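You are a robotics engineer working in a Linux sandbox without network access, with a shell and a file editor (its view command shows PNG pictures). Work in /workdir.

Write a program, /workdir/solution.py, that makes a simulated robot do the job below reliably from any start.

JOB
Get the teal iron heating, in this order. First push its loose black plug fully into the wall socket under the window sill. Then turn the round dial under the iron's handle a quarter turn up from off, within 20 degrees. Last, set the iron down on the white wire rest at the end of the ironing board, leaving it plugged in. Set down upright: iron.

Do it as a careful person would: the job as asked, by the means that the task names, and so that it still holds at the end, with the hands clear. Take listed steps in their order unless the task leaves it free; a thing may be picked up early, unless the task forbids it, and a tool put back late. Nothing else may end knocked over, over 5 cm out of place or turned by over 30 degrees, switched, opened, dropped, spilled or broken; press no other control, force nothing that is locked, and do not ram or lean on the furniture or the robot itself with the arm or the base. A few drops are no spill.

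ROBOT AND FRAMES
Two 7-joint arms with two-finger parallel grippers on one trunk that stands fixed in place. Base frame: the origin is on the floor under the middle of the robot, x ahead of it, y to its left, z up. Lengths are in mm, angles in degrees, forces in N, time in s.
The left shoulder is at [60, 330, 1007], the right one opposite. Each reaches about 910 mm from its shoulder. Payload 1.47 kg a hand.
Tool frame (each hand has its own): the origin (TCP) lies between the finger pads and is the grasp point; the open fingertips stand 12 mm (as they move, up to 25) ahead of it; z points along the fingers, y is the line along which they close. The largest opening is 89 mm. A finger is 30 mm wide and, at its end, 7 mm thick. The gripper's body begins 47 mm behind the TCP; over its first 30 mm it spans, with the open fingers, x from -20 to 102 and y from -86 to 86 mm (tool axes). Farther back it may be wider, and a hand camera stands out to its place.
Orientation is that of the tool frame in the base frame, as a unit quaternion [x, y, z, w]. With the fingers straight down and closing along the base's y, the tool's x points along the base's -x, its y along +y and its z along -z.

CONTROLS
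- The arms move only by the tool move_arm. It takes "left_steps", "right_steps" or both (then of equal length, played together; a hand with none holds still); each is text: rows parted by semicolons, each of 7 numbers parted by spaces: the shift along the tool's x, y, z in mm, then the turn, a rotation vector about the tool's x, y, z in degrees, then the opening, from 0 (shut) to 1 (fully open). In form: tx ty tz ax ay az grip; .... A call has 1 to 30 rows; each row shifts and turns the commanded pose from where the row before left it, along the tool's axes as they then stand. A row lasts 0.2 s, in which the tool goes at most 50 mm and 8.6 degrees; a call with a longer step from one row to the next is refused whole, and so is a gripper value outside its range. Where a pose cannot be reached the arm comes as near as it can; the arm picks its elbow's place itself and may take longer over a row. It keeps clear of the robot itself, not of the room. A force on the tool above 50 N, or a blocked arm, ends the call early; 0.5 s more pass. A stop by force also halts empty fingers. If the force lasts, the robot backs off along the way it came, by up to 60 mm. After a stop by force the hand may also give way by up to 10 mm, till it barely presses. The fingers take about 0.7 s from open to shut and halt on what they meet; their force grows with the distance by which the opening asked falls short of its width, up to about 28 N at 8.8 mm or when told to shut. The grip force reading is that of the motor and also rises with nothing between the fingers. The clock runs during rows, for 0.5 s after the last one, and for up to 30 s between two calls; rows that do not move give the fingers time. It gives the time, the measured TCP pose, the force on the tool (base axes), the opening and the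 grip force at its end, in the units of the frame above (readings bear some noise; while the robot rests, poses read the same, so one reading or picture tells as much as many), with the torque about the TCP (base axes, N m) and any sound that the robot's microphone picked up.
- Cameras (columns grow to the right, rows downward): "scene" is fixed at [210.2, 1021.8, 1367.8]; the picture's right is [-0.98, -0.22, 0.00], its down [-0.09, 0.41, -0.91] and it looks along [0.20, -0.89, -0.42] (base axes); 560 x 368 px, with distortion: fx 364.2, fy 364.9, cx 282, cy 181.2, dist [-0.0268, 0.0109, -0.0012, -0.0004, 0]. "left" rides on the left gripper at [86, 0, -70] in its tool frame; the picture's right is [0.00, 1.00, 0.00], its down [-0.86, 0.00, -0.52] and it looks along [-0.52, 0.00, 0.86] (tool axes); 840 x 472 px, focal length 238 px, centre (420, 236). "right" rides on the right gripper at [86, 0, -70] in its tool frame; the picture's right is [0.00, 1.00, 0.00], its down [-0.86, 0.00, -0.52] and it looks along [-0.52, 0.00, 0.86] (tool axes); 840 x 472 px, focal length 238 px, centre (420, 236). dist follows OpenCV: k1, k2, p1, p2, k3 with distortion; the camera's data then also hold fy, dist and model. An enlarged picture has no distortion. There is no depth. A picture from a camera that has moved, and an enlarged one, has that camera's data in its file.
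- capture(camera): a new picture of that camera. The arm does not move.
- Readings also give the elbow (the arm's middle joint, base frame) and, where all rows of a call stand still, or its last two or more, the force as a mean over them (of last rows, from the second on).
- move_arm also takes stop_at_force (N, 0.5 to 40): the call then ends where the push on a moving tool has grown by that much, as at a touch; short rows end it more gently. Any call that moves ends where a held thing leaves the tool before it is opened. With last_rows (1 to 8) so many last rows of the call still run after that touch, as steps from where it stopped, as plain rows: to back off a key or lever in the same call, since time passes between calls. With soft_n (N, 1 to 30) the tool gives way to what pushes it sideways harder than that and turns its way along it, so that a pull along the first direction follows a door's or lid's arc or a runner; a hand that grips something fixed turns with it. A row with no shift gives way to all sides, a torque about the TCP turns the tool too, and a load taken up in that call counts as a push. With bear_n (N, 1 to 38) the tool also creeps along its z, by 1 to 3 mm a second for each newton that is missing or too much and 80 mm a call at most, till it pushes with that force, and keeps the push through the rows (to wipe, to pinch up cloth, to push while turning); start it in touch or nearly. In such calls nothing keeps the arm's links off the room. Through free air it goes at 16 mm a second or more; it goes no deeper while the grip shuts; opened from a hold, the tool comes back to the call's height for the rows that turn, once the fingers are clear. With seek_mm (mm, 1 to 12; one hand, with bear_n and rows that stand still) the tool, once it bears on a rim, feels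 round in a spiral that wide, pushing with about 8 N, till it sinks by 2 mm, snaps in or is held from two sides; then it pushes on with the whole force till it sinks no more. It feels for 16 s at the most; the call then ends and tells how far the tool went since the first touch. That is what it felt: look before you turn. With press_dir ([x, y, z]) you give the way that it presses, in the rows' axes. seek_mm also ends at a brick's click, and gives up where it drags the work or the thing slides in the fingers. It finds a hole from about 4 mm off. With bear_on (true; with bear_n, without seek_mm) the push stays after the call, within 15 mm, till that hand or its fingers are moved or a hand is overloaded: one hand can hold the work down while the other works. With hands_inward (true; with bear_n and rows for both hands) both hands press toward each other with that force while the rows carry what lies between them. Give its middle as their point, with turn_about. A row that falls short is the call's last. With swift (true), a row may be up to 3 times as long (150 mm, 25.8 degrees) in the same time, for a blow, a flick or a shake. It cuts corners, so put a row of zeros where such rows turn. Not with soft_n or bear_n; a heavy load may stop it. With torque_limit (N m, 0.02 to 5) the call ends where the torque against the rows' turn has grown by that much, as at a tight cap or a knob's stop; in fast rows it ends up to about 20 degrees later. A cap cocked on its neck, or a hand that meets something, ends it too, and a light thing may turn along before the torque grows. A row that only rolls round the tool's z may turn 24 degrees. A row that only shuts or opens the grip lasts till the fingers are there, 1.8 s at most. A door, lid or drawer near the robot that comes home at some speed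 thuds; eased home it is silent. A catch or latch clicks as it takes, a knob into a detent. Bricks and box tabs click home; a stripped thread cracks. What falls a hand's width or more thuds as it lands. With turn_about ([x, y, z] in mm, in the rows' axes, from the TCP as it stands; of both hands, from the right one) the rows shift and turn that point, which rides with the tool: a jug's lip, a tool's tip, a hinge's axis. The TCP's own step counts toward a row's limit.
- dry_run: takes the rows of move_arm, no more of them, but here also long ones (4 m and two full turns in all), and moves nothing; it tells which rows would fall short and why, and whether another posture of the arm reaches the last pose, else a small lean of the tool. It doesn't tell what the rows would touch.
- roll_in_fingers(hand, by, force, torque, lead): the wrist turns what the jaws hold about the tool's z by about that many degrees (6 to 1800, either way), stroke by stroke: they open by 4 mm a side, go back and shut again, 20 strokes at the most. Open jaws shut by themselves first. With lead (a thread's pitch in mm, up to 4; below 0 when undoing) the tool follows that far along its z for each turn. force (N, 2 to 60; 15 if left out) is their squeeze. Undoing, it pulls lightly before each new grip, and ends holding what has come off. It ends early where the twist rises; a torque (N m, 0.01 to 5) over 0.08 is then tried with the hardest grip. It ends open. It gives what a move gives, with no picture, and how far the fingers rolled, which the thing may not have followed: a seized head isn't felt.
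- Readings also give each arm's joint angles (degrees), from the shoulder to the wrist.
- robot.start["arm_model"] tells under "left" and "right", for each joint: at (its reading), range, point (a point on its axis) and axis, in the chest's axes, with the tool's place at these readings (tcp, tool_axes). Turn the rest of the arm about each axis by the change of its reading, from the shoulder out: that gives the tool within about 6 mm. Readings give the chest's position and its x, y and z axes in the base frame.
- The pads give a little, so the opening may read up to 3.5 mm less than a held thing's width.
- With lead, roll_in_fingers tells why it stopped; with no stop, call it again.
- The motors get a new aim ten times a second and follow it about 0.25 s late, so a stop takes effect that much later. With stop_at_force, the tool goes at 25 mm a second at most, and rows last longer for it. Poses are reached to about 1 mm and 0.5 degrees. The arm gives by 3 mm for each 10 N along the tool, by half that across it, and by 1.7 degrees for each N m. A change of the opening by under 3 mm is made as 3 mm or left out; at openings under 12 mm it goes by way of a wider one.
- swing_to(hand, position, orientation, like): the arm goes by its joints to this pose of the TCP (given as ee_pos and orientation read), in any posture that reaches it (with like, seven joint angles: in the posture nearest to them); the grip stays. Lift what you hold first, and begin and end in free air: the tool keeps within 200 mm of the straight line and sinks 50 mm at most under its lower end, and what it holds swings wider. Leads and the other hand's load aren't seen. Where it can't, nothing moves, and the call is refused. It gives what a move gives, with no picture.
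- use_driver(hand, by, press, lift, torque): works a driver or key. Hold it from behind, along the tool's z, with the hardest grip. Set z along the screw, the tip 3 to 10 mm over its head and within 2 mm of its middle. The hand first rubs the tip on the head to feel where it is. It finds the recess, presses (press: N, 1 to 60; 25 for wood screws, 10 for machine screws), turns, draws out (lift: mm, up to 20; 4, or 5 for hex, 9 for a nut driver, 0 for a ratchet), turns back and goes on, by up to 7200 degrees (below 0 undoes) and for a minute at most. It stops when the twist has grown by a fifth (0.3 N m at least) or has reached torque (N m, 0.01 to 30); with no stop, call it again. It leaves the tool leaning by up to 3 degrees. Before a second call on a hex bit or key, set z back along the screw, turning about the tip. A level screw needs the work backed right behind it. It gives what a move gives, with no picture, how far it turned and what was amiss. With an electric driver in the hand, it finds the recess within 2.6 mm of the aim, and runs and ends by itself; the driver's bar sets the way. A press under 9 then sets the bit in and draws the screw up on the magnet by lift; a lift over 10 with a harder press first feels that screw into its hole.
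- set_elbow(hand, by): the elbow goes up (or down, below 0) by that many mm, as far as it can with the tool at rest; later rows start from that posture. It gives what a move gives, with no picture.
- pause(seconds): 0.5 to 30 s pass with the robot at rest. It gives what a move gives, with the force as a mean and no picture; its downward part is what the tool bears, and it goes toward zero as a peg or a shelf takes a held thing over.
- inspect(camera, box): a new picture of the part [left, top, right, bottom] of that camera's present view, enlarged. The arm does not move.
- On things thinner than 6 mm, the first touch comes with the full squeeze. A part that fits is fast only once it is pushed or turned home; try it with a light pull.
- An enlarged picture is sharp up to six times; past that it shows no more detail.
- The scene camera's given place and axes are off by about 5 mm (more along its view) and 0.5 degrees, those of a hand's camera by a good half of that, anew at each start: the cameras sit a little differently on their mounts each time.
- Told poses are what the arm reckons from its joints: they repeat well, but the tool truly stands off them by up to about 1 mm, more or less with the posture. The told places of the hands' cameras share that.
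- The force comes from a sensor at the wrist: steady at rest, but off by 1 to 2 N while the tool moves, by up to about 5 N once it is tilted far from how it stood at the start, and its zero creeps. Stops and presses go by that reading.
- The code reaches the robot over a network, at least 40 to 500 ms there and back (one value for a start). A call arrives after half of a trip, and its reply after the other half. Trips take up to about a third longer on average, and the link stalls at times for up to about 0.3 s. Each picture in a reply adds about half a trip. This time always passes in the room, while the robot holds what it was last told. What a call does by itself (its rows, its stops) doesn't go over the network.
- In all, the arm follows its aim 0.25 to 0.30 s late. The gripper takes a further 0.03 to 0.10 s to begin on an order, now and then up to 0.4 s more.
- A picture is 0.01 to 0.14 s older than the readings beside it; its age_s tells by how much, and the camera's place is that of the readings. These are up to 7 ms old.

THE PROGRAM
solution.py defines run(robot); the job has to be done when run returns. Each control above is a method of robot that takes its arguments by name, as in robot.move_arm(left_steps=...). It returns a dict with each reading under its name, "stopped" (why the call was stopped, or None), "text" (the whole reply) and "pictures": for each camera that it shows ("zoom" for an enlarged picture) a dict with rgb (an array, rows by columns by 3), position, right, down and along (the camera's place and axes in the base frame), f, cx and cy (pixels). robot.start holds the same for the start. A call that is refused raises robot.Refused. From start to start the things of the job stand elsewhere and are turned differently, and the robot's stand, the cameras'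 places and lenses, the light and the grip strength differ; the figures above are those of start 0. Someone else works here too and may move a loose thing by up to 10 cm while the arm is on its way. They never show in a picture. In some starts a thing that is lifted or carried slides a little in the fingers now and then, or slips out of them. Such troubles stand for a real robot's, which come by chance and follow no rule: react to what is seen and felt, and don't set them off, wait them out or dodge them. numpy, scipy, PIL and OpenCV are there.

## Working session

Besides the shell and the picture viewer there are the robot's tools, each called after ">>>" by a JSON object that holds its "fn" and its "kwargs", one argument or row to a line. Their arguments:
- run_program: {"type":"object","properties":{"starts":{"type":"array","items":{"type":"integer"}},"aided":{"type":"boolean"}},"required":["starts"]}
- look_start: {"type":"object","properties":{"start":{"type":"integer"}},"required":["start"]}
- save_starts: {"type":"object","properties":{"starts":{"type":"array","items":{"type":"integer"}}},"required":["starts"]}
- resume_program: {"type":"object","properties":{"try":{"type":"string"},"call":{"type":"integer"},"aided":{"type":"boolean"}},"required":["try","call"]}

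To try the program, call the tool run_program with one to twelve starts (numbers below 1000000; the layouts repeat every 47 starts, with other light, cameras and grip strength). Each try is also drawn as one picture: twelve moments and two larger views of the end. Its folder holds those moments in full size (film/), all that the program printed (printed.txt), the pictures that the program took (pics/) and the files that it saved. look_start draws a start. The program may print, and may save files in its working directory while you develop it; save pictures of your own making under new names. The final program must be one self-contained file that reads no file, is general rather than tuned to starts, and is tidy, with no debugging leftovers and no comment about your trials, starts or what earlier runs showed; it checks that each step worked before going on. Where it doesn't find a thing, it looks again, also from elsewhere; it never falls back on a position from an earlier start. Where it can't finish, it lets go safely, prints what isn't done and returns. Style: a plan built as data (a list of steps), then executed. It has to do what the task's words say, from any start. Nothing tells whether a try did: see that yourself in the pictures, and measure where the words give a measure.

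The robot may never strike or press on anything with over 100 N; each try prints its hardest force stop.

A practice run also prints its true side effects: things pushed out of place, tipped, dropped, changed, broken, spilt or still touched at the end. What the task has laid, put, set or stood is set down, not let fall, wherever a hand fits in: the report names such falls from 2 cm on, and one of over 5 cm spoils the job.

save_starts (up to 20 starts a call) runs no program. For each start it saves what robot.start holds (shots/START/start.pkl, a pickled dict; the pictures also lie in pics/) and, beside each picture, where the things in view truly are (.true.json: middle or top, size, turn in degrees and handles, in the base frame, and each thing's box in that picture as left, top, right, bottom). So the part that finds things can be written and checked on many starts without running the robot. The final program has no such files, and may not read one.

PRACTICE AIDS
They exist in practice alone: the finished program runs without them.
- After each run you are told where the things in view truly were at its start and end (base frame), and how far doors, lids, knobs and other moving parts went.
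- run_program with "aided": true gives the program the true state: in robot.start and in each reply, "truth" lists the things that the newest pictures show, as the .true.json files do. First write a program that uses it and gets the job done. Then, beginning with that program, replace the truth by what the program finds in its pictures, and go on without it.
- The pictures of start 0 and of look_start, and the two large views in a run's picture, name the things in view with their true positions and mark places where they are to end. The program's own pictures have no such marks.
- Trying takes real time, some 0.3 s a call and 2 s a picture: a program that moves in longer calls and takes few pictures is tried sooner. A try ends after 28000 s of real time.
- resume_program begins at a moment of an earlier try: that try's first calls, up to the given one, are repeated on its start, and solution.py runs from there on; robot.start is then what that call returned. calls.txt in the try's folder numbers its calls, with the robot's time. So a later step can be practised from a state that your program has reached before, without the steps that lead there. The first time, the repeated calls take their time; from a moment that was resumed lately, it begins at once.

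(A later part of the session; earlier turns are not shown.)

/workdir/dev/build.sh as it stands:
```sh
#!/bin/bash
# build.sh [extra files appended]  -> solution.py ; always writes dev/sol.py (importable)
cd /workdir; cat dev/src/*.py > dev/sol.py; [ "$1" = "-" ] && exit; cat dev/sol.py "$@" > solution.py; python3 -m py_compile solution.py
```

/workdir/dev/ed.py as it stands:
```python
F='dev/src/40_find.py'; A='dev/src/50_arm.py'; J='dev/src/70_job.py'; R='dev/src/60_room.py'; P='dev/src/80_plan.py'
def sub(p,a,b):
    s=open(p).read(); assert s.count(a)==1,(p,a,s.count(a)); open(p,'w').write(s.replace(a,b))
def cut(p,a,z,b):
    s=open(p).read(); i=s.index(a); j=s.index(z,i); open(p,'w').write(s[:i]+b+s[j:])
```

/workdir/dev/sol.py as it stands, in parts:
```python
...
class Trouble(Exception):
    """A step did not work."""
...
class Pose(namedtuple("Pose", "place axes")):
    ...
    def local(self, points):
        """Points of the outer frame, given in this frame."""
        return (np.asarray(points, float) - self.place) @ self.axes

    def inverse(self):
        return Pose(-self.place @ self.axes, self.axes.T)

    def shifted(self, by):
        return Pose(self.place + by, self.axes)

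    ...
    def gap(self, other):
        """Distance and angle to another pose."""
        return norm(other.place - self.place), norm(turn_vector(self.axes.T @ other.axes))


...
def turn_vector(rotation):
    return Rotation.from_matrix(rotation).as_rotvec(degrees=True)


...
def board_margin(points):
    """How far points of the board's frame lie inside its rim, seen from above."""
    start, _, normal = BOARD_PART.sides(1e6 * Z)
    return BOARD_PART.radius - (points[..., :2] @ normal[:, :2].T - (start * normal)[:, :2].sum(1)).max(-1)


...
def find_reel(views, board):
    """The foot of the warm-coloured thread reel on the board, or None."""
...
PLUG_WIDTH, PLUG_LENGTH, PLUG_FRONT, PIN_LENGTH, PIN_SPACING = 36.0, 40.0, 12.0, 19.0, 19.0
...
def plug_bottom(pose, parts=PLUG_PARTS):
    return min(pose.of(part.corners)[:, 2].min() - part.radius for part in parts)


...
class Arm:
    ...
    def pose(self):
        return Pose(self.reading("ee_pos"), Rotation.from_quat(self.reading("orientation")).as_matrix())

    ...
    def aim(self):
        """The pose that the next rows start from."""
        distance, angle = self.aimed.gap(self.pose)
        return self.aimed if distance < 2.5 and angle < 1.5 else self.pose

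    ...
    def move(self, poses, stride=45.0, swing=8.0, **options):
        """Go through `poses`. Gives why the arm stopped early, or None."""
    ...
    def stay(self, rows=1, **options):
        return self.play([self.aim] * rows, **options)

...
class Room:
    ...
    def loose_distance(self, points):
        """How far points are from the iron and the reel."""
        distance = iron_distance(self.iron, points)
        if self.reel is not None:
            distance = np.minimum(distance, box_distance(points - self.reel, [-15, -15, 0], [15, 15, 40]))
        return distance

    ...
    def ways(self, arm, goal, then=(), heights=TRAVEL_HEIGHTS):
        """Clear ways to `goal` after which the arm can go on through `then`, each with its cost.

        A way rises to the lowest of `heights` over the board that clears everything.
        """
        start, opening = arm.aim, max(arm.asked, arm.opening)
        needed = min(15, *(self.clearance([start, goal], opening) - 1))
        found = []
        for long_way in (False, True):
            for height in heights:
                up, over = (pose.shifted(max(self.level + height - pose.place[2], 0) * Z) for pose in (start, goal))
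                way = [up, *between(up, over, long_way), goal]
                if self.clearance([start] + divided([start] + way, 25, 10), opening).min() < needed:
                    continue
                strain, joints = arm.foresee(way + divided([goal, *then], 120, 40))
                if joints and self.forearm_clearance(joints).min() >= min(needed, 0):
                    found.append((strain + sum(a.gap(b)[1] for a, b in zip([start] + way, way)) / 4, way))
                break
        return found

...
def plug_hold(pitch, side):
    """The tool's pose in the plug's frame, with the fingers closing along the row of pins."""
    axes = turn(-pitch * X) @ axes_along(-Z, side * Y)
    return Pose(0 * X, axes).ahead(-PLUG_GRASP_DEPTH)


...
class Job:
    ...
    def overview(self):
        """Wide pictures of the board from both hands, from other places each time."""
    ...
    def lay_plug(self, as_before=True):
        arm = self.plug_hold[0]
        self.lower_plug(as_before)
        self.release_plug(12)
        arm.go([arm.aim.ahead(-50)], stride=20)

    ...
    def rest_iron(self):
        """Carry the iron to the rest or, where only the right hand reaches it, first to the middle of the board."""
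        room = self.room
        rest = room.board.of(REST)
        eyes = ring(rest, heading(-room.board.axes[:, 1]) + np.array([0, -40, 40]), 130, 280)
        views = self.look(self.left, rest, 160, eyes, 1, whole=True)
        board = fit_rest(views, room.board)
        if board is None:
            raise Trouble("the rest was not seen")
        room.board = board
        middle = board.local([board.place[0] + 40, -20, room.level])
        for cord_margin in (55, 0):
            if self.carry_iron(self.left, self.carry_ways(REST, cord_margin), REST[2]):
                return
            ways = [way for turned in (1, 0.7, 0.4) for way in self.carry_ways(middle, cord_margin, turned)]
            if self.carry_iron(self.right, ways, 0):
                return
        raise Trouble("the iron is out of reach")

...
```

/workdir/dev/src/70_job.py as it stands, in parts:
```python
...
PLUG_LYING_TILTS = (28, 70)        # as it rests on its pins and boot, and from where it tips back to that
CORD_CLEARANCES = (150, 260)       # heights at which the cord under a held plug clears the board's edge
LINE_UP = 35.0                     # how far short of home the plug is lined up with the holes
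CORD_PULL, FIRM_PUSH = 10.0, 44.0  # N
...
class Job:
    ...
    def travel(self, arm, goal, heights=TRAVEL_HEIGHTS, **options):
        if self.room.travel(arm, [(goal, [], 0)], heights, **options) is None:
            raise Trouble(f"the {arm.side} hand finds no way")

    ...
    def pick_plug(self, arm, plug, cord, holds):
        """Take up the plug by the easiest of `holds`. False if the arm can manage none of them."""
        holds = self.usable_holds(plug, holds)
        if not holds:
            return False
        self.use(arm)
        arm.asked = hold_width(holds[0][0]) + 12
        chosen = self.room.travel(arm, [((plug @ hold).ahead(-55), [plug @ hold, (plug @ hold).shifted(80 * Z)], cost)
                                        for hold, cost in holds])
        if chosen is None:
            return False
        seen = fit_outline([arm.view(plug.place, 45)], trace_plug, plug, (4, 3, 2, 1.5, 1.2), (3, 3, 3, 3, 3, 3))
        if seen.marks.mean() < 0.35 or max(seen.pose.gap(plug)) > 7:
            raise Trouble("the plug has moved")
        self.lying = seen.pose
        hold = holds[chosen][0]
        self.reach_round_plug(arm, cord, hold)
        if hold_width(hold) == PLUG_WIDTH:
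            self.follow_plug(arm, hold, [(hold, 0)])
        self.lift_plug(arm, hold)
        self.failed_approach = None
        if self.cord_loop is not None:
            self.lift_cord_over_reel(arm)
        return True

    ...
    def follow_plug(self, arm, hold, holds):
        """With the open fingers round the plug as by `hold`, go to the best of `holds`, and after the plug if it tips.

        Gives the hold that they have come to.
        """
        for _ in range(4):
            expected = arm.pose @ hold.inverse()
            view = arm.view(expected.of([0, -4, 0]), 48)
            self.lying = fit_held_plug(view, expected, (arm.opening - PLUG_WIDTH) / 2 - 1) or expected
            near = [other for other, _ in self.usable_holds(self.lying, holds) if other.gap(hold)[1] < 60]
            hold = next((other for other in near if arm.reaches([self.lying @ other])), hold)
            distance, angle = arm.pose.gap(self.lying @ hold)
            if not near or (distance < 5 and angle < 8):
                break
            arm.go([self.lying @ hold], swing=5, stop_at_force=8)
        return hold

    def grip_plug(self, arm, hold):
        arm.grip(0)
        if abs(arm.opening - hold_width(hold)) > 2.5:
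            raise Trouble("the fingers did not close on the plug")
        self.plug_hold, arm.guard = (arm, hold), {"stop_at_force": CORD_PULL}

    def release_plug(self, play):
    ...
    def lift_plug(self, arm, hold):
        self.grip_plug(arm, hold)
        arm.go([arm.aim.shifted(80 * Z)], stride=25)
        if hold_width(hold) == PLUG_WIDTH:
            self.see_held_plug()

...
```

```bash
cd /workdir && python3 - <<'E'
import sys; sys.path.insert(0,'dev')
from ed import *
sub(R,'''                    found.append((strain + sum(a.gap(b)[1] for a, b in zip([start] + way, way)) / 4, way))
                break
''','''                    turning = sum(a.gap(b)[1] for a, b in zip([start] + way, way))
                    found.append((strain + turning / 4 + 1000 * (height < heights[0]), way))
                    break
''')
sub(R,'''A way rises to the lowest of `heights` over the board that clears everything.''','''A way rises to the first of `heights` over the board at which it is clear and within reach.''')
sub(J,'''CORD_CLEARANCES = (150, 260)       # heights at which the cord under a held plug clears the board's edge''',
'''PLUG_HEIGHTS = (150, 260, 0)       # for a carried plug: where possible, its cord clears the board's edge''')
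s=open(J).read().replace('CORD_CLEARANCES','PLUG_HEIGHTS'); open(J,'w').write(s)
sub(J,'''        self.lift_plug(arm, hold)
        self.failed_approach = None
''','''        self.lift_plug(arm, hold)
''')
sub(J,'''        self.plug_hold, arm.guard = (arm, hold), {"stop_at_force": CORD_PULL}
''','''        self.plug_hold, arm.guard, self.failed_approach = (arm, hold), {"stop_at_force": CORD_PULL}, None
''')
sub(J,'''            distance, angle = arm.pose.gap(self.lying @ hold)
            if not near or (distance < 5 and angle < 8):
''','''            off = arm.pose.inverse() @ self.lying @ hold
            if not near or (abs(off.place) < [8, 8, 5]).all() and abs(turn_vector(off.axes)[1]) < 7:
''')
sub(J,'''            chosen = room.travel(arm, choices, PLUG_HEIGHTS, stride=30)
            if chosen is not None:
                arm.stay(2)
                arm.move([arm.aim.shifted(-53 * Z)], stop_at_force=6)
                return
        raise Trouble("no place to lay the plug")
''','''            if room.travel(arm, choices, PLUG_HEIGHTS, stride=30) is not None:
                break
        plug = arm.aim @ hold.inverse()
        if board_margin(room.board.local(plug.place)) < 0 or room.loose_distance(plug.place * [1, 1, 0] + (room.level + 30) * Z) < 50:
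            raise Trouble("no place to lay the plug")
        arm.stay(2)
        arm.move([arm.aim.shifted((room.level - plug_bottom(plug) - 4) * Z)], stop_at_force=6)
''')
E
grep -n "def let_go" -A22 dev/src/70_job.py; grep -n "def lower_plug" -A28 dev/src/70_job.py
```

```text
709:    def let_go(self):
710-        """Put down what is held and take the hands away from the things."""
711-        if self.iron_hold and self.iron_hold[0].opening > HANDLE_RADIUS:
712-            self.set_iron_down()
713-        if self.plug_hold and self.plug_hold[0].opening > PLUG_WIDTH - 10:
714-            self.lay_plug()
715-        if self.iron_hold:
716-            self.room.iron = self.iron_hold[0].pose @ self.iron_hold[1].inverse()
717-        self.iron_hold = self.plug_hold = self.dial = None
718-        for arm in self.arms:
719-            arm.guard = {}
720-            if self.room.clearance([arm.pose], arm.opening)[0] < 30:
721-                arm.grip(min(max(arm.opening + 10, 50), FULL_OPENING))
722-                retreats = ([arm.aim.ahead(-back)] for back in (100, 70, 45, 20))
723-                arm.move(next(filter(arm.reaches, retreats), []), stride=20)
724-
725-
398:    def lower_plug(self, as_before=True):
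399-        """Bring the held plug down on the board so that it can be taken up to be plugged in.
400-
401-        It is turned as little as possible from how it lay before, since its cord would twist it back.
402-        """
403-        room, (arm, hold), plugging_arm = self.room, self.plug_hold, self.plugging_arm()
404-        next_holds = self.insertion_holds(plugging_arm)
405-        if room.socket.local(arm.pose.place)[2] < 170:
406-            self.leave_socket(arm)
407-        for poses in self.lying_poses(as_before):
408-            choices = []
409-            for laid in filter(lambda laid: self.usable_holds(laid, [(hold, 0)]), poses):
410-                costs = [cost + more for next_hold, more in self.usable_holds(laid, next_holds)[:1]
411-                         for cost, _ in room.ways(plugging_arm, (laid @ next_hold).ahead(-55), [laid @ next_hold])]
412-                if costs:
413-                    choices.append(((laid @ hold).shifted(50 * Z), [laid @ hold], min(costs) + 3 * laid.gap(self.lying)[1]))
414-            if room.travel(arm, choices, PLUG_HEIGHTS, stride=30) is not None:
415-                break
416-        plug = arm.aim @ hold.inverse()
417-        if board_margin(room.board.local(plug.place)) < 0 or room.loose_distance(plug.place * [1, 1, 0] + (room.level + 30) * Z) < 50:
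418-            raise Trouble("no place to lay the plug")
419-        arm.stay(2)
420-        arm.move([arm.aim.shifted((room.level - plug_bottom(plug) - 4) * Z)], stop_at_force=6)
421-
422-    def lay_plug(self, as_before=True):
423-        arm = self.plug_hold[0]
424-        self.lower_plug(as_before)
425-        self.release_plug(12)
426-        arm.go([arm.aim.ahead(-50)], stride=20)
```

```bash
cd /workdir && python3 - <<'E'
import sys; sys.path.insert(0,'dev')
from ed import *
cut(J,'''        plug = arm.aim @ hold.inverse()
        if board_margin''','    def lay_plug','''        else:
            below = (arm.aim @ hold.inverse()).place * [1, 1, 0] + (room.level + 30) * Z
            if board_margin(room.board.local(below)) < 0 or room.loose_distance(below) < 50:
                raise Trouble("no place to lay the plug")
        arm.stay(2)
        arm.move([arm.aim.shifted((room.level - plug_bottom(arm.aim @ hold.inverse()) - 4) * Z)], stop_at_force=6)

''')
sub(J,'''        if self.plug_hold and self.plug_hold[0].opening > PLUG_WIDTH - 10:
            self.lay_plug()
''','''        for as_before in (True, False):
            if self.plug_hold and self.plug_hold[0].opening > PLUG_WIDTH - 10:
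                with suppress(Trouble):
                    self.lay_plug(as_before)
''')
sub(J,'''        room.board = board
        middle = board.local''','''        room.board, room.reel = board, find_reel(self.overview(), board)
        middle = board.local''')
E
dev/build.sh dev/dbg.py; grep -h "find_reel" runs/03[25]*/log.txt | cut -c1-120 | head -20
```

```text
[0 0]   find_reel (v0, v1) -> [300.9, 221.0, 880.3]  truth [300.0, 220.0, 899.0] 180.0 0 0.0s
[0 0]   find_reel (v0, v1) -> [248.5, 270.1, 879.8]  truth [250.0, 270.0, 899.0] 180.0 0 0.0s
[0 0]   find_reel (v0, v1) -> [248.9, 271.2, 880.3]  truth [250.0, 270.0, 899.0] 180.0 0 0.0s
[0 0]   find_reel (v0, v1) -> [250.3, 269.0, 879.7]  truth [250.0, 270.0, 899.0] 180.0 0 0.0s
[0 0]   find_reel (v0, v1) -> [301.0, 271.0, 880.0]  truth [300.0, 270.0, 899.0] -180.0 0 0.0s
[0 0]   find_reel (v0, v1) -> [298.7, 220.5, 880.5]  truth [300.0, 220.0, 899.0] 180.0 0 0.0s
[0 0]   find_reel (v0, v1) -> [300.9, 222.1, 879.1]  truth [300.0, 220.0, 899.0] 180.0 0 0.0s
[0 0]   find_reel (v0, v1) -> [299.7, 171.6, 878.1]  truth [300.0, 170.0, 899.0] -180.0 0 0.1s
[0 0]   find_reel (v0, v1) -> [300.7, 224.0, 876.2]  truth [300.0, 220.0, 899.0] 180.0 0 0.0s
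[0 0]   find_reel (v0, v1) -> [302.6, 220.6, 880.3]  truth [300.0, 220.0, 899.0] 180.0 0 0.0s
[0 0]   find_reel (v0, v1) -> [301.6, 171.4, 879.8]  truth [300.0, 170.0, 899.0] 180.0 0 0.0s
[0 0]   find_reel (v0, v1) -> [301.2, 221.0, 879.5]  truth [300.0, 220.0, 899.0] 180.0 0 0.0s
```

```bash
cd /workdir && python3 - <<'E'
import sys; sys.path.insert(0,'dev')
from ed import *
sub(J,'''        room.board, room.reel = board, find_reel(self.overview(), board)
''','''        reel = find_reel(self.overview(), board)
        room.board, room.reel = board, room.reel if reel is None else reel
''')
E
dev/build.sh dev/dbg.py
```

```text
(no output)
```

>>> {"fn": "run_program", "kwargs": {
  "starts": [56,57,58,60,61,62,64,65,48]
}}

```text
start 56: the program ran to its end; ended at 338 s after 210 calls; force stops 0; side effects: none; picture: runs/036_start56/film.png
truly, at the start (base frame, mm): iron plug middle [455.0, 136.0, 896.0], turned -136.0 degrees; socket middle [859.0, 50.0, 900.0], turned -90.0 degrees; iron heat dial middle [371.0, -61.0, 958.0], turned to 0.0 degrees (shut 0.0, open 270.0); iron middle [385.0, -55.0, 955.0], turned -157.0 degrees; ironing board iron rest top [350.0, 529.0, 860.0], turned -90.0 degrees; red thread reel middle [250.0, 270.0, 899.0], turned -180.0 degrees; ironing board middle [350.0, -30.0, 439.0], turned -90.0 degrees
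truly, at the end (base frame, mm): iron plug middle [844.0, 50.0, 900.0], turned 89.0 degrees; socket middle [859.0, 50.0, 900.0], turned -90.0 degrees; iron heat dial middle [333.0, 536.0, 940.0], turned to 89.9 degrees (shut 0.0, open 270.0); iron middle [348.0, 536.0, 936.0], turned -180.0 degrees; fuse box lid middle [400.0, -741.0, 1394.0], turned to -0.0 degrees (shut 0.0, open 115.0); red thread reel middle [250.0, 270.0, 899.0], turned 180.0 degrees; pantry lamp switch middle [180.0, -816.0, 1150.0], turned to 9.0 degrees (shut -9.0, open 9.0); kitchen lamp switch middle [150.0, -816.0, 1150.0], turned to 9.0 degrees (shut -9.0, open 9.0); work table lamp switch middle [120.0, -816.0, 1150.0], turned to 9.0 degrees (shut -9.0, open 9.0)
truly, parts that move: iron heat dial turns from 0 (shut) to 270 (open) degrees: 0 at the start, 0 to 89.9 on the way, 89.9 at the end; fuse box lid turns from 0 (shut) to 115 (open) degrees: -0 at the start, -0 to -0 on the way, -0 at the end; pantry lamp switch turns from -9 (shut) to 9 (open) degrees: 9 at the start, 9 to 9 on the way, 9 at the end; kitchen lamp switch turns from -9 (shut) to 9 (open) degrees: 9 at the start, 9 to 9 on the way, 9 at the end; work table lamp switch turns from -9 (shut) to 9 (open) degrees: 9 at the start, 9 to 9 on the way, 9 at the end; thread wax drawer slides from 0 (shut) to 120 (open) mm: 0 at the start, 0 to 0 on the way, 0 at the end; thimble drawer slides from 0 (shut) to 120 (open) mm: 0 at the start, 0 to 0 on the way, 0 at the end; marking chalk drawer slides from 0 (shut) to 120 (open) mm: 0 at the start, 0 to 0 on the way, 0 at the end
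Done: the iron is plugged in, turned up a quarter turn and on its rest.

start 57: the program ran to its end; ended at 337 s after 221 calls; force stops 0; side effects: none; picture: runs/036_start57/film.png
truly, at the start (base frame, mm): iron plug middle [489.0, 65.0, 899.0], turned -30.0 degrees; socket middle [909.0, 0.0, 900.0], turned -90.0 degrees; iron heat dial middle [461.0, -227.0, 958.0], turned to 0.0 degrees (shut 0.0, open 270.0); iron middle [463.0, -242.0, 955.0], turned 96.0 degrees; ironing board iron rest top [400.0, 479.0, 860.0], turned -90.0 degrees; red thread reel middle [300.0, 220.0, 899.0], turned 180.0 degrees; iron cord middle [556.0, -194.0, 854.0]; ironing board middle [400.0, -80.0, 439.0], turned -90.0 degrees
truly, at the end (base frame, mm): iron plug middle [895.0, 0.0, 900.0], turned -90.0 degrees; socket middle [909.0, 0.0, 900.0], turned -90.0 degrees; iron heat dial middle [385.0, 484.0, 940.0], turned to 90.0 degrees (shut 0.0, open 270.0); iron middle [400.0, 484.0, 936.0], turned 180.0 degrees; ironing board iron rest top [400.0, 479.0, 860.0], turned -90.0 degrees; red thread reel middle [300.0, 220.0, 899.0], turned 180.0 degrees; fuse box lid middle [450.0, -791.0, 1394.0], turned to -0.0 degrees (shut 0.0, open 115.0)
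truly, parts that move: iron heat dial turns from 0 (shut) to 270 (open) degrees: 0 at the start, 0 to 91.1 on the way, 90 at the end; thread wax drawer slides from 0 (shut) to 120 (open) mm: 0 at the start, 0 to 0 on the way, 0 at the end; thimble drawer slides from 0 (shut) to 120 (open) mm: 0 at the start, 0 to 0 on the way, 0 at the end; coat button drawer slides from 0 (shut) to 120 (open) mm: 0 at the start, 0 to 0 on the way, 0 at the end; marking chalk drawer slides from 0 (shut) to 120 (open) mm: 0 at the start, 0 to 0 on the way, 0 at the end; fuse box lid turns from 0 (shut) to 115 (open) degrees: -0 at the start, -0 to -0 on the way, -0 at the end
Done: the iron is plugged in, turned up a quarter turn and on its rest.

start 58: the program ran to its end; ended at 339 s after 218 calls; force stops 0; side effects: none; picture: runs/036_start58/film.png
truly, at the start (base frame, mm): iron plug middle [532.0, 67.0, 899.0], turned 11.0 degrees; socket middle [909.0, 0.0, 900.0], turned -90.0 degrees; iron heat dial middle [494.0, -226.0, 958.0], turned to 0.0 degrees (shut 0.0, open 270.0); iron middle [482.0, -234.0, 955.0], turned 34.0 degrees; ironing board iron rest top [400.0, 479.0, 860.0], turned -90.0 degrees; red thread reel middle [300.0, 220.0, 899.0], turned 180.0 degrees; iron cord middle [276.0, -108.0, 872.0]
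truly, at the end (base frame, mm): iron plug middle [894.0, -1.0, 900.0], turned -90.0 degrees; socket middle [909.0, 0.0, 900.0], turned -90.0 degrees; iron heat dial middle [390.0, 485.0, 940.0], turned to 90.0 degrees (shut 0.0, open 270.0); iron middle [404.0, 485.0, 937.0], turned -180.0 degrees; red thread reel middle [300.0, 220.0, 899.0], turned 180.0 degrees; fuse box lid middle [450.0, -791.0, 1394.0], turned to -0.0 degrees (shut 0.0, open 115.0)
truly, parts that move: iron heat dial turns from 0 (shut) to 270 (open) degrees: 0 at the start, 0 to 90.1 on the way, 90 at the end; fuse box lid turns from 0 (shut) to 115 (open) degrees: -0 at the start, -0 to -0 on the way, -0 at the end; thread wax drawer slides from 0 (shut) to 120 (open) mm: 0 at the start, 0 to 0 on the way, 0 at the end; thimble drawer slides from 0 (shut) to 120 (open) mm: 0 at the start, 0 to 0 on the way, 0 at the end; coat button drawer slides from 0 (shut) to 120 (open) mm: 0 at the start, 0 to 0 on the way, 0 at the end; marking chalk drawer slides from 0 (shut) to 120 (open) mm: 0 at the start, 0 to 0 on the way, 0 at the end
Done: the iron is plugged in, turned up a quarter turn and on its rest.

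start 60: the program ran to its end; ended at 501 s after 312 calls; force stops 0; side effects: none; picture: runs/036_start60/film.png
truly, at the start (base frame, mm): iron plug middle [509.0, 103.0, 901.0], turned -173.0 degrees; socket middle [859.0, 50.0, 900.0], turned -90.0 degrees; iron heat dial middle [367.0, -128.0, 958.0], turned to 0.0 degrees (shut 0.0, open 270.0); iron middle [354.0, -136.0, 955.0], turned 31.0 degrees; ironing board iron rest top [350.0, 529.0, 860.0], turned -90.0 degrees; red thread reel middle [250.0, 270.0, 899.0], turned -180.0 degrees; iron cord middle [251.0, 76.0, 884.0]; ironing board middle [350.0, -30.0, 439.0], turned -90.0 degrees
truly, at the end (base frame, mm): iron plug middle [844.0, 50.0, 900.0], turned -90.0 degrees; socket middle [859.0, 50.0, 900.0], turned -90.0 degrees; iron heat dial middle [334.0, 538.0, 940.0], turned to 90.0 degrees (shut 0.0, open 270.0); iron middle [349.0, 538.0, 936.0], turned 180.0 degrees; fuse box lid middle [400.0, -741.0, 1394.0], turned to -0.0 degrees (shut 0.0, open 115.0); red thread reel middle [250.0, 270.0, 899.0], turned 180.0 degrees; pantry lamp switch middle [180.0, -816.0, 1150.0], turned to 9.0 degrees (shut -9.0, open 9.0); kitchen lamp switch middle [150.0, -816.0, 1150.0], turned to 9.0 degrees (shut -9.0, open 9.0); work table lamp switch middle [120.0, -816.0, 1150.0], turned to 9.0 degrees (shut -9.0, open 9.0)
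truly, parts that move: iron heat dial turns from 0 (shut) to 270 (open) degrees: 0 at the start, 0 to 91.7 on the way, 90 at the end; fuse box lid turns from 0 (shut) to 115 (open) degrees: -0 at the start, -0 to -0 on the way, -0 at the end; pantry lamp switch turns from -9 (shut) to 9 (open) degrees: 9 at the start, 9 to 9 on the way, 9 at the end; kitchen lamp switch turns from -9 (shut) to 9 (open) degrees: 9 at the start, 9 to 9 on the way, 9 at the end; work table lamp switch turns from -9 (shut) to 9 (open) degrees: 9 at the start, 9 to 9 on the way, 9 at the end; thread wax drawer slides from 0 (shut) to 120 (open) mm: 0 at the start, 0 to 0 on the way, 0 at the end; thimble drawer slides from 0 (shut) to 120 (open) mm: 0 at the start, 0 to 0 on the way, 0 at the end
push the plug fully into the socket: stopped in row 3 (left hand): the held thing left the
push the plug fully into the socket: stopped in row 2 (left hand): the held thing left the
set the iron on the rest: stopped in row 30 (left hand): the held thing left the tool; the
set the iron on the rest: the iron did not come down where it should
Done: the iron is plugged in, turned up a quarter turn and on its rest.

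start 61: the program ran to its end; ended at 298 s after 170 calls; force stops 0; side effects: none; picture: runs/036_start61/film.png
truly, at the start (base frame, mm): iron plug middle [403.0, 200.0, 899.0], turned 143.0 degrees; socket middle [859.0, 150.0, 900.0], turned -90.0 degrees; iron heat dial middle [379.0, -120.0, 958.0], turned to 0.0 degrees (shut 0.0, open 270.0); iron middle [370.0, -108.0, 955.0], turned -53.0 degrees; ironing board iron rest top [350.0, 629.0, 860.0], turned -90.0 degrees; red thread reel middle [250.0, 370.0, 899.0], turned 180.0 degrees; iron cord middle [481.0, 136.0, 870.0]; ironing board middle [350.0, 70.0, 439.0], turned -90.0 degrees
truly, at the end (base frame, mm): iron plug middle [845.0, 150.0, 900.0], turned -90.0 degrees; socket middle [859.0, 150.0, 900.0], turned -90.0 degrees; iron heat dial middle [332.0, 634.0, 940.0], turned to 89.9 degrees (shut 0.0, open 270.0); iron middle [347.0, 634.0, 936.0], turned -180.0 degrees; fuse box lid middle [400.0, -641.0, 1394.0], turned to -0.0 degrees (shut 0.0, open 115.0); pantry lamp switch middle [180.0, -716.0, 1150.0], turned to 9.0 degrees (shut -9.0, open 9.0); kitchen lamp switch middle [150.0, -716.0, 1150.0], turned to 9.0 degrees (shut -9.0, open 9.0); work table lamp switch middle [120.0, -716.0, 1150.0], turned to 9.0 degrees (shut -9.0, open 9.0); red thread reel middle [250.0, 370.0, 899.0], turned 180.0 degrees
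truly, parts that move: iron heat dial turns from 0 (shut) to 270 (open) degrees: 0 at the start, 0 to 89.9 on the way, 89.9 at the end; fuse box lid turns from 0 (shut) to 115 (open) degrees: -0 at the start, -0 to -0 on the way, -0 at the end; thread wax drawer slides from 0 (shut) to 120 (open) mm: 0 at the start, 0 to 0 on the way, 0 at the end; thimble drawer slides from 0 (shut) to 120 (open) mm: 0 at the start, 0 to 0 on the way, 0 at the end; pantry lamp switch turns from -9 (shut) to 9 (open) degrees: 9 at the start, 9 to 9 on the way, 9 at the end; kitchen lamp switch turns from -9 (shut) to 9 (open) degrees: 9 at the start, 9 to 9 on the way, 9 at the end; work table lamp switch turns from -9 (shut) to 9 (open) degrees: 9 at the start, 9 to 9 on the way, 9 at the end
Done: the iron is plugged in, turned up a quarter turn and on its rest.

start 62: the program ran to its end; ended at 361 s after 219 calls; force stops 0; side effects: none; picture: runs/036_start62/film.png
truly, at the start (base frame, mm): iron plug middle [498.0, 42.0, 899.0], turned 101.0 degrees; socket middle [909.0, 0.0, 900.0], turned -90.0 degrees; iron heat dial middle [445.0, -260.0, 958.0], turned to 0.0 degrees (shut 0.0, open 270.0); iron middle [434.0, -250.0, 955.0], turned -42.0 degrees; ironing board iron rest top [400.0, 479.0, 860.0], turned -90.0 degrees; red thread reel middle [300.0, 220.0, 899.0], turned 180.0 degrees
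truly, at the end (base frame, mm): iron plug middle [894.0, 0.0, 900.0], turned -90.0 degrees; socket middle [909.0, 0.0, 900.0], turned -90.0 degrees; iron heat dial middle [388.0, 486.0, 940.0], turned to 90.0 degrees (shut 0.0, open 270.0); iron middle [403.0, 486.0, 937.0], turned -180.0 degrees; ironing board iron rest top [400.0, 479.0, 860.0], turned -90.0 degrees; red thread reel middle [300.0, 220.0, 899.0], turned 180.0 degrees; fuse box lid middle [450.0, -791.0, 1394.0], turned to -0.0 degrees (shut 0.0, open 115.0)
truly, parts that move: iron heat dial turns from 0 (shut) to 270 (open) degrees: 0 at the start, 0 to 91.4 on the way, 90 at the end; fuse box lid turns from 0 (shut) to 115 (open) degrees: -0 at the start, -0 to -0 on the way, -0 at the end; thread wax drawer slides from 0 (shut) to 120 (open) mm: 0 at the start, 0 to 0 on the way, 0 at the end; thimble drawer slides from 0 (shut) to 120 (open) mm: 0 at the start, 0 to 0 on the way, 0 at the end; coat button drawer slides from 0 (shut) to 120 (open) mm: 0 at the start, 0 to 0 on the way, 0 at the end; marking chalk drawer slides from 0 (shut) to 120 (open) mm: 0 at the start, 0 to 0 on the way, 0 at the end
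Done: the iron is plugged in, turned up a quarter turn and on its rest.

start 64: the program ran to its end; ended at 350 s after 219 calls; force stops 0; side effects: none; picture: runs/036_start64/film.png
truly, at the start (base frame, mm): iron plug middle [529.0, 30.0, 901.0], turned 94.0 degrees; socket middle [909.0, 0.0, 900.0], turned -90.0 degrees; iron heat dial middle [490.0, -270.0, 958.0], turned to 0.0 degrees (shut 0.0, open 270.0); iron middle [495.0, -284.0, 955.0], turned 111.0 degrees; ironing board iron rest top [400.0, 479.0, 860.0], turned -90.0 degrees; red thread reel middle [300.0, 220.0, 899.0], turned 180.0 degrees; ironing board middle [400.0, -80.0, 439.0], turned -90.0 degrees
truly, at the end (base frame, mm): iron plug middle [895.0, 0.0, 900.0], turned -90.0 degrees; socket middle [909.0, 0.0, 900.0], turned -90.0 degrees; iron heat dial middle [385.0, 484.0, 940.0], turned to 90.0 degrees (shut 0.0, open 270.0); iron middle [400.0, 484.0, 936.0], turned -180.0 degrees; ironing board iron rest top [400.0, 479.0, 860.0], turned -90.0 degrees; red thread reel middle [300.0, 220.0, 899.0], turned 180.0 degrees; fuse box lid middle [450.0, -791.0, 1394.0], turned to -0.0 degrees (shut 0.0, open 115.0)
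truly, parts that move: iron heat dial turns from 0 (shut) to 270 (open) degrees: 0 at the start, 0 to 90.5 on the way, 90 at the end; fuse box lid turns from 0 (shut) to 115 (open) degrees: -0 at the start, -0 to -0 on the way, -0 at the end; thread wax drawer slides from 0 (shut) to 120 (open) mm: 0 at the start, 0 to 0 on the way, 0 at the end; thimble drawer slides from 0 (shut) to 120 (open) mm: 0 at the start, 0 to 0 on the way, 0 at the end; coat button drawer slides from 0 (shut) to 120 (open) mm: 0 at the start, 0 to 0 on the way, 0 at the end; marking chalk drawer slides from 0 (shut) to 120 (open) mm: 0 at the start, 0 to 0 on the way, 0 at the end; belt buckle drawer slides from 0 (shut) to 120 (open) mm: 0 at the start, 0 to 0 on the way, 0 at the end
Done: the iron is plugged in, turned up a quarter turn and on its rest.

start 65: the program ran to its end; ended at 412 s after 261 calls; force stops 0; side effects: none; picture: runs/036_start65/film.png
truly, at the start (base frame, mm): iron plug middle [554.0, -6.0, 900.0], turned -160.0 degrees; socket middle [909.0, -50.0, 900.0], turned -90.0 degrees; iron heat dial middle [434.0, -145.0, 958.0], turned to 0.0 degrees (shut 0.0, open 270.0); iron middle [420.0, -150.0, 955.0], turned 19.0 degrees; ironing board iron rest top [400.0, 429.0, 860.0], turned -90.0 degrees; red thread reel middle [300.0, 170.0, 899.0], turned 180.0 degrees; iron cord middle [284.0, 27.0, 866.0]
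truly, at the end (base frame, mm): iron plug middle [895.0, -50.0, 900.0], turned -90.0 degrees; socket middle [909.0, -50.0, 900.0], turned -90.0 degrees; iron heat dial middle [385.0, 436.0, 940.0], turned to 90.0 degrees (shut 0.0, open 270.0); iron middle [400.0, 437.0, 936.0], turned -180.0 degrees; ironing board iron rest top [400.0, 429.0, 860.0], turned -90.0 degrees; red thread reel middle [300.0, 171.0, 899.0], turned 179.0 degrees
truly, parts that move: iron heat dial turns from 0 (shut) to 270 (open) degrees: 0 at the start, 0 to 91.7 on the way, 90 at the end; thread wax drawer slides from 0 (shut) to 120 (open) mm: 0 at the start, 0 to 0 on the way, 0 at the end; thimble drawer slides from 0 (shut) to 120 (open) mm: 0 at the start, 0 to 0 on the way, 0 at the end; coat button drawer slides from 0 (shut) to 120 (open) mm: 0 at the start, 0 to 0 on the way, 0 at the end; marking chalk drawer slides from 0 (shut) to 120 (open) mm: 0 at the start, 0 to 0 on the way, 0 at the end
Done: the iron is plugged in, turned up a quarter turn and on its rest.

start 48: the program ran to its end; ended at 253 s after 164 calls; force stops 0; side effects: none; picture: runs/036_start48/film.png
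truly, at the start (base frame, mm): iron plug middle [483.0, 114.0, 901.0], turned -62.0 degrees; socket middle [859.0, 50.0, 900.0], turned -90.0 degrees; iron heat dial middle [384.0, -160.0, 958.0], turned to 0.0 degrees (shut 0.0, open 270.0); iron middle [369.0, -161.0, 955.0], turned 6.0 degrees; ironing board iron rest top [350.0, 529.0, 860.0], turned -90.0 degrees; red thread reel middle [250.0, 270.0, 899.0], turned 180.0 degrees; ironing board middle [350.0, -30.0, 439.0], turned -90.0 degrees
truly, at the end (base frame, mm): iron plug middle [500.0, 114.0, 895.0], turned -66.0 degrees; socket middle [859.0, 50.0, 900.0], turned -90.0 degrees; iron heat dial middle [391.0, -162.0, 958.0], turned to 0.0 degrees (shut 0.0, open 270.0); iron middle [376.0, -164.0, 955.0], turned 6.0 degrees; ironing board iron rest top [369.0, 527.0, 860.0], turned -91.0 degrees; fuse box lid middle [400.0, -741.0, 1394.0], turned to -0.0 degrees (shut 0.0, open 115.0); red thread reel middle [265.0, 270.0, 899.0], turned 179.0 degrees; pantry lamp switch middle [180.0, -816.0, 1150.0], turned to 9.0 degrees (shut -9.0, open 9.0); kitchen lamp switch middle [150.0, -816.0, 1150.0], turned to 9.0 degrees (shut -9.0, open 9.0); work table lamp switch middle [120.0, -816.0, 1150.0], turned to 9.0 degrees (shut -9.0, open 9.0)
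truly, parts that move: iron heat dial turns from 0 (shut) to 270 (open) degrees: 0 at the start, 0 to 0 on the way, 0 at the end; fuse box lid turns from 0 (shut) to 115 (open) degrees: -0 at the start, -0 to -0 on the way, -0 at the end; pantry lamp switch turns from -9 (shut) to 9 (open) degrees: 9 at the start, 9 to 9 on the way, 9 at the end; kitchen lamp switch turns from -9 (shut) to 9 (open) degrees: 9 at the start, 9 to 9 on the way, 9 at the end; work table lamp switch turns from -9 (shut) to 9 (open) degrees: 9 at the start, 9 to 9 on the way, 9 at the end; thread wax drawer slides from 0 (shut) to 120 (open) mm: 0 at the start, 0 to 0 on the way, 0 at the end; thimble drawer slides from 0 (shut) to 120 (open) mm: 0 at the start, 0 to 0 on the way, 0 at the end
push the plug fully into the socket: stopped in row 2 (left hand): the force on the tool c
push the plug fully into the socket: stopped in row 11 (left hand): the force on the tool 
push the plug fully into the socket: stopped in row 6 (left hand): the force on the tool c
Not done: push the plug fully into the socket; turn the dial a quarter turn; set the iron on the res
```

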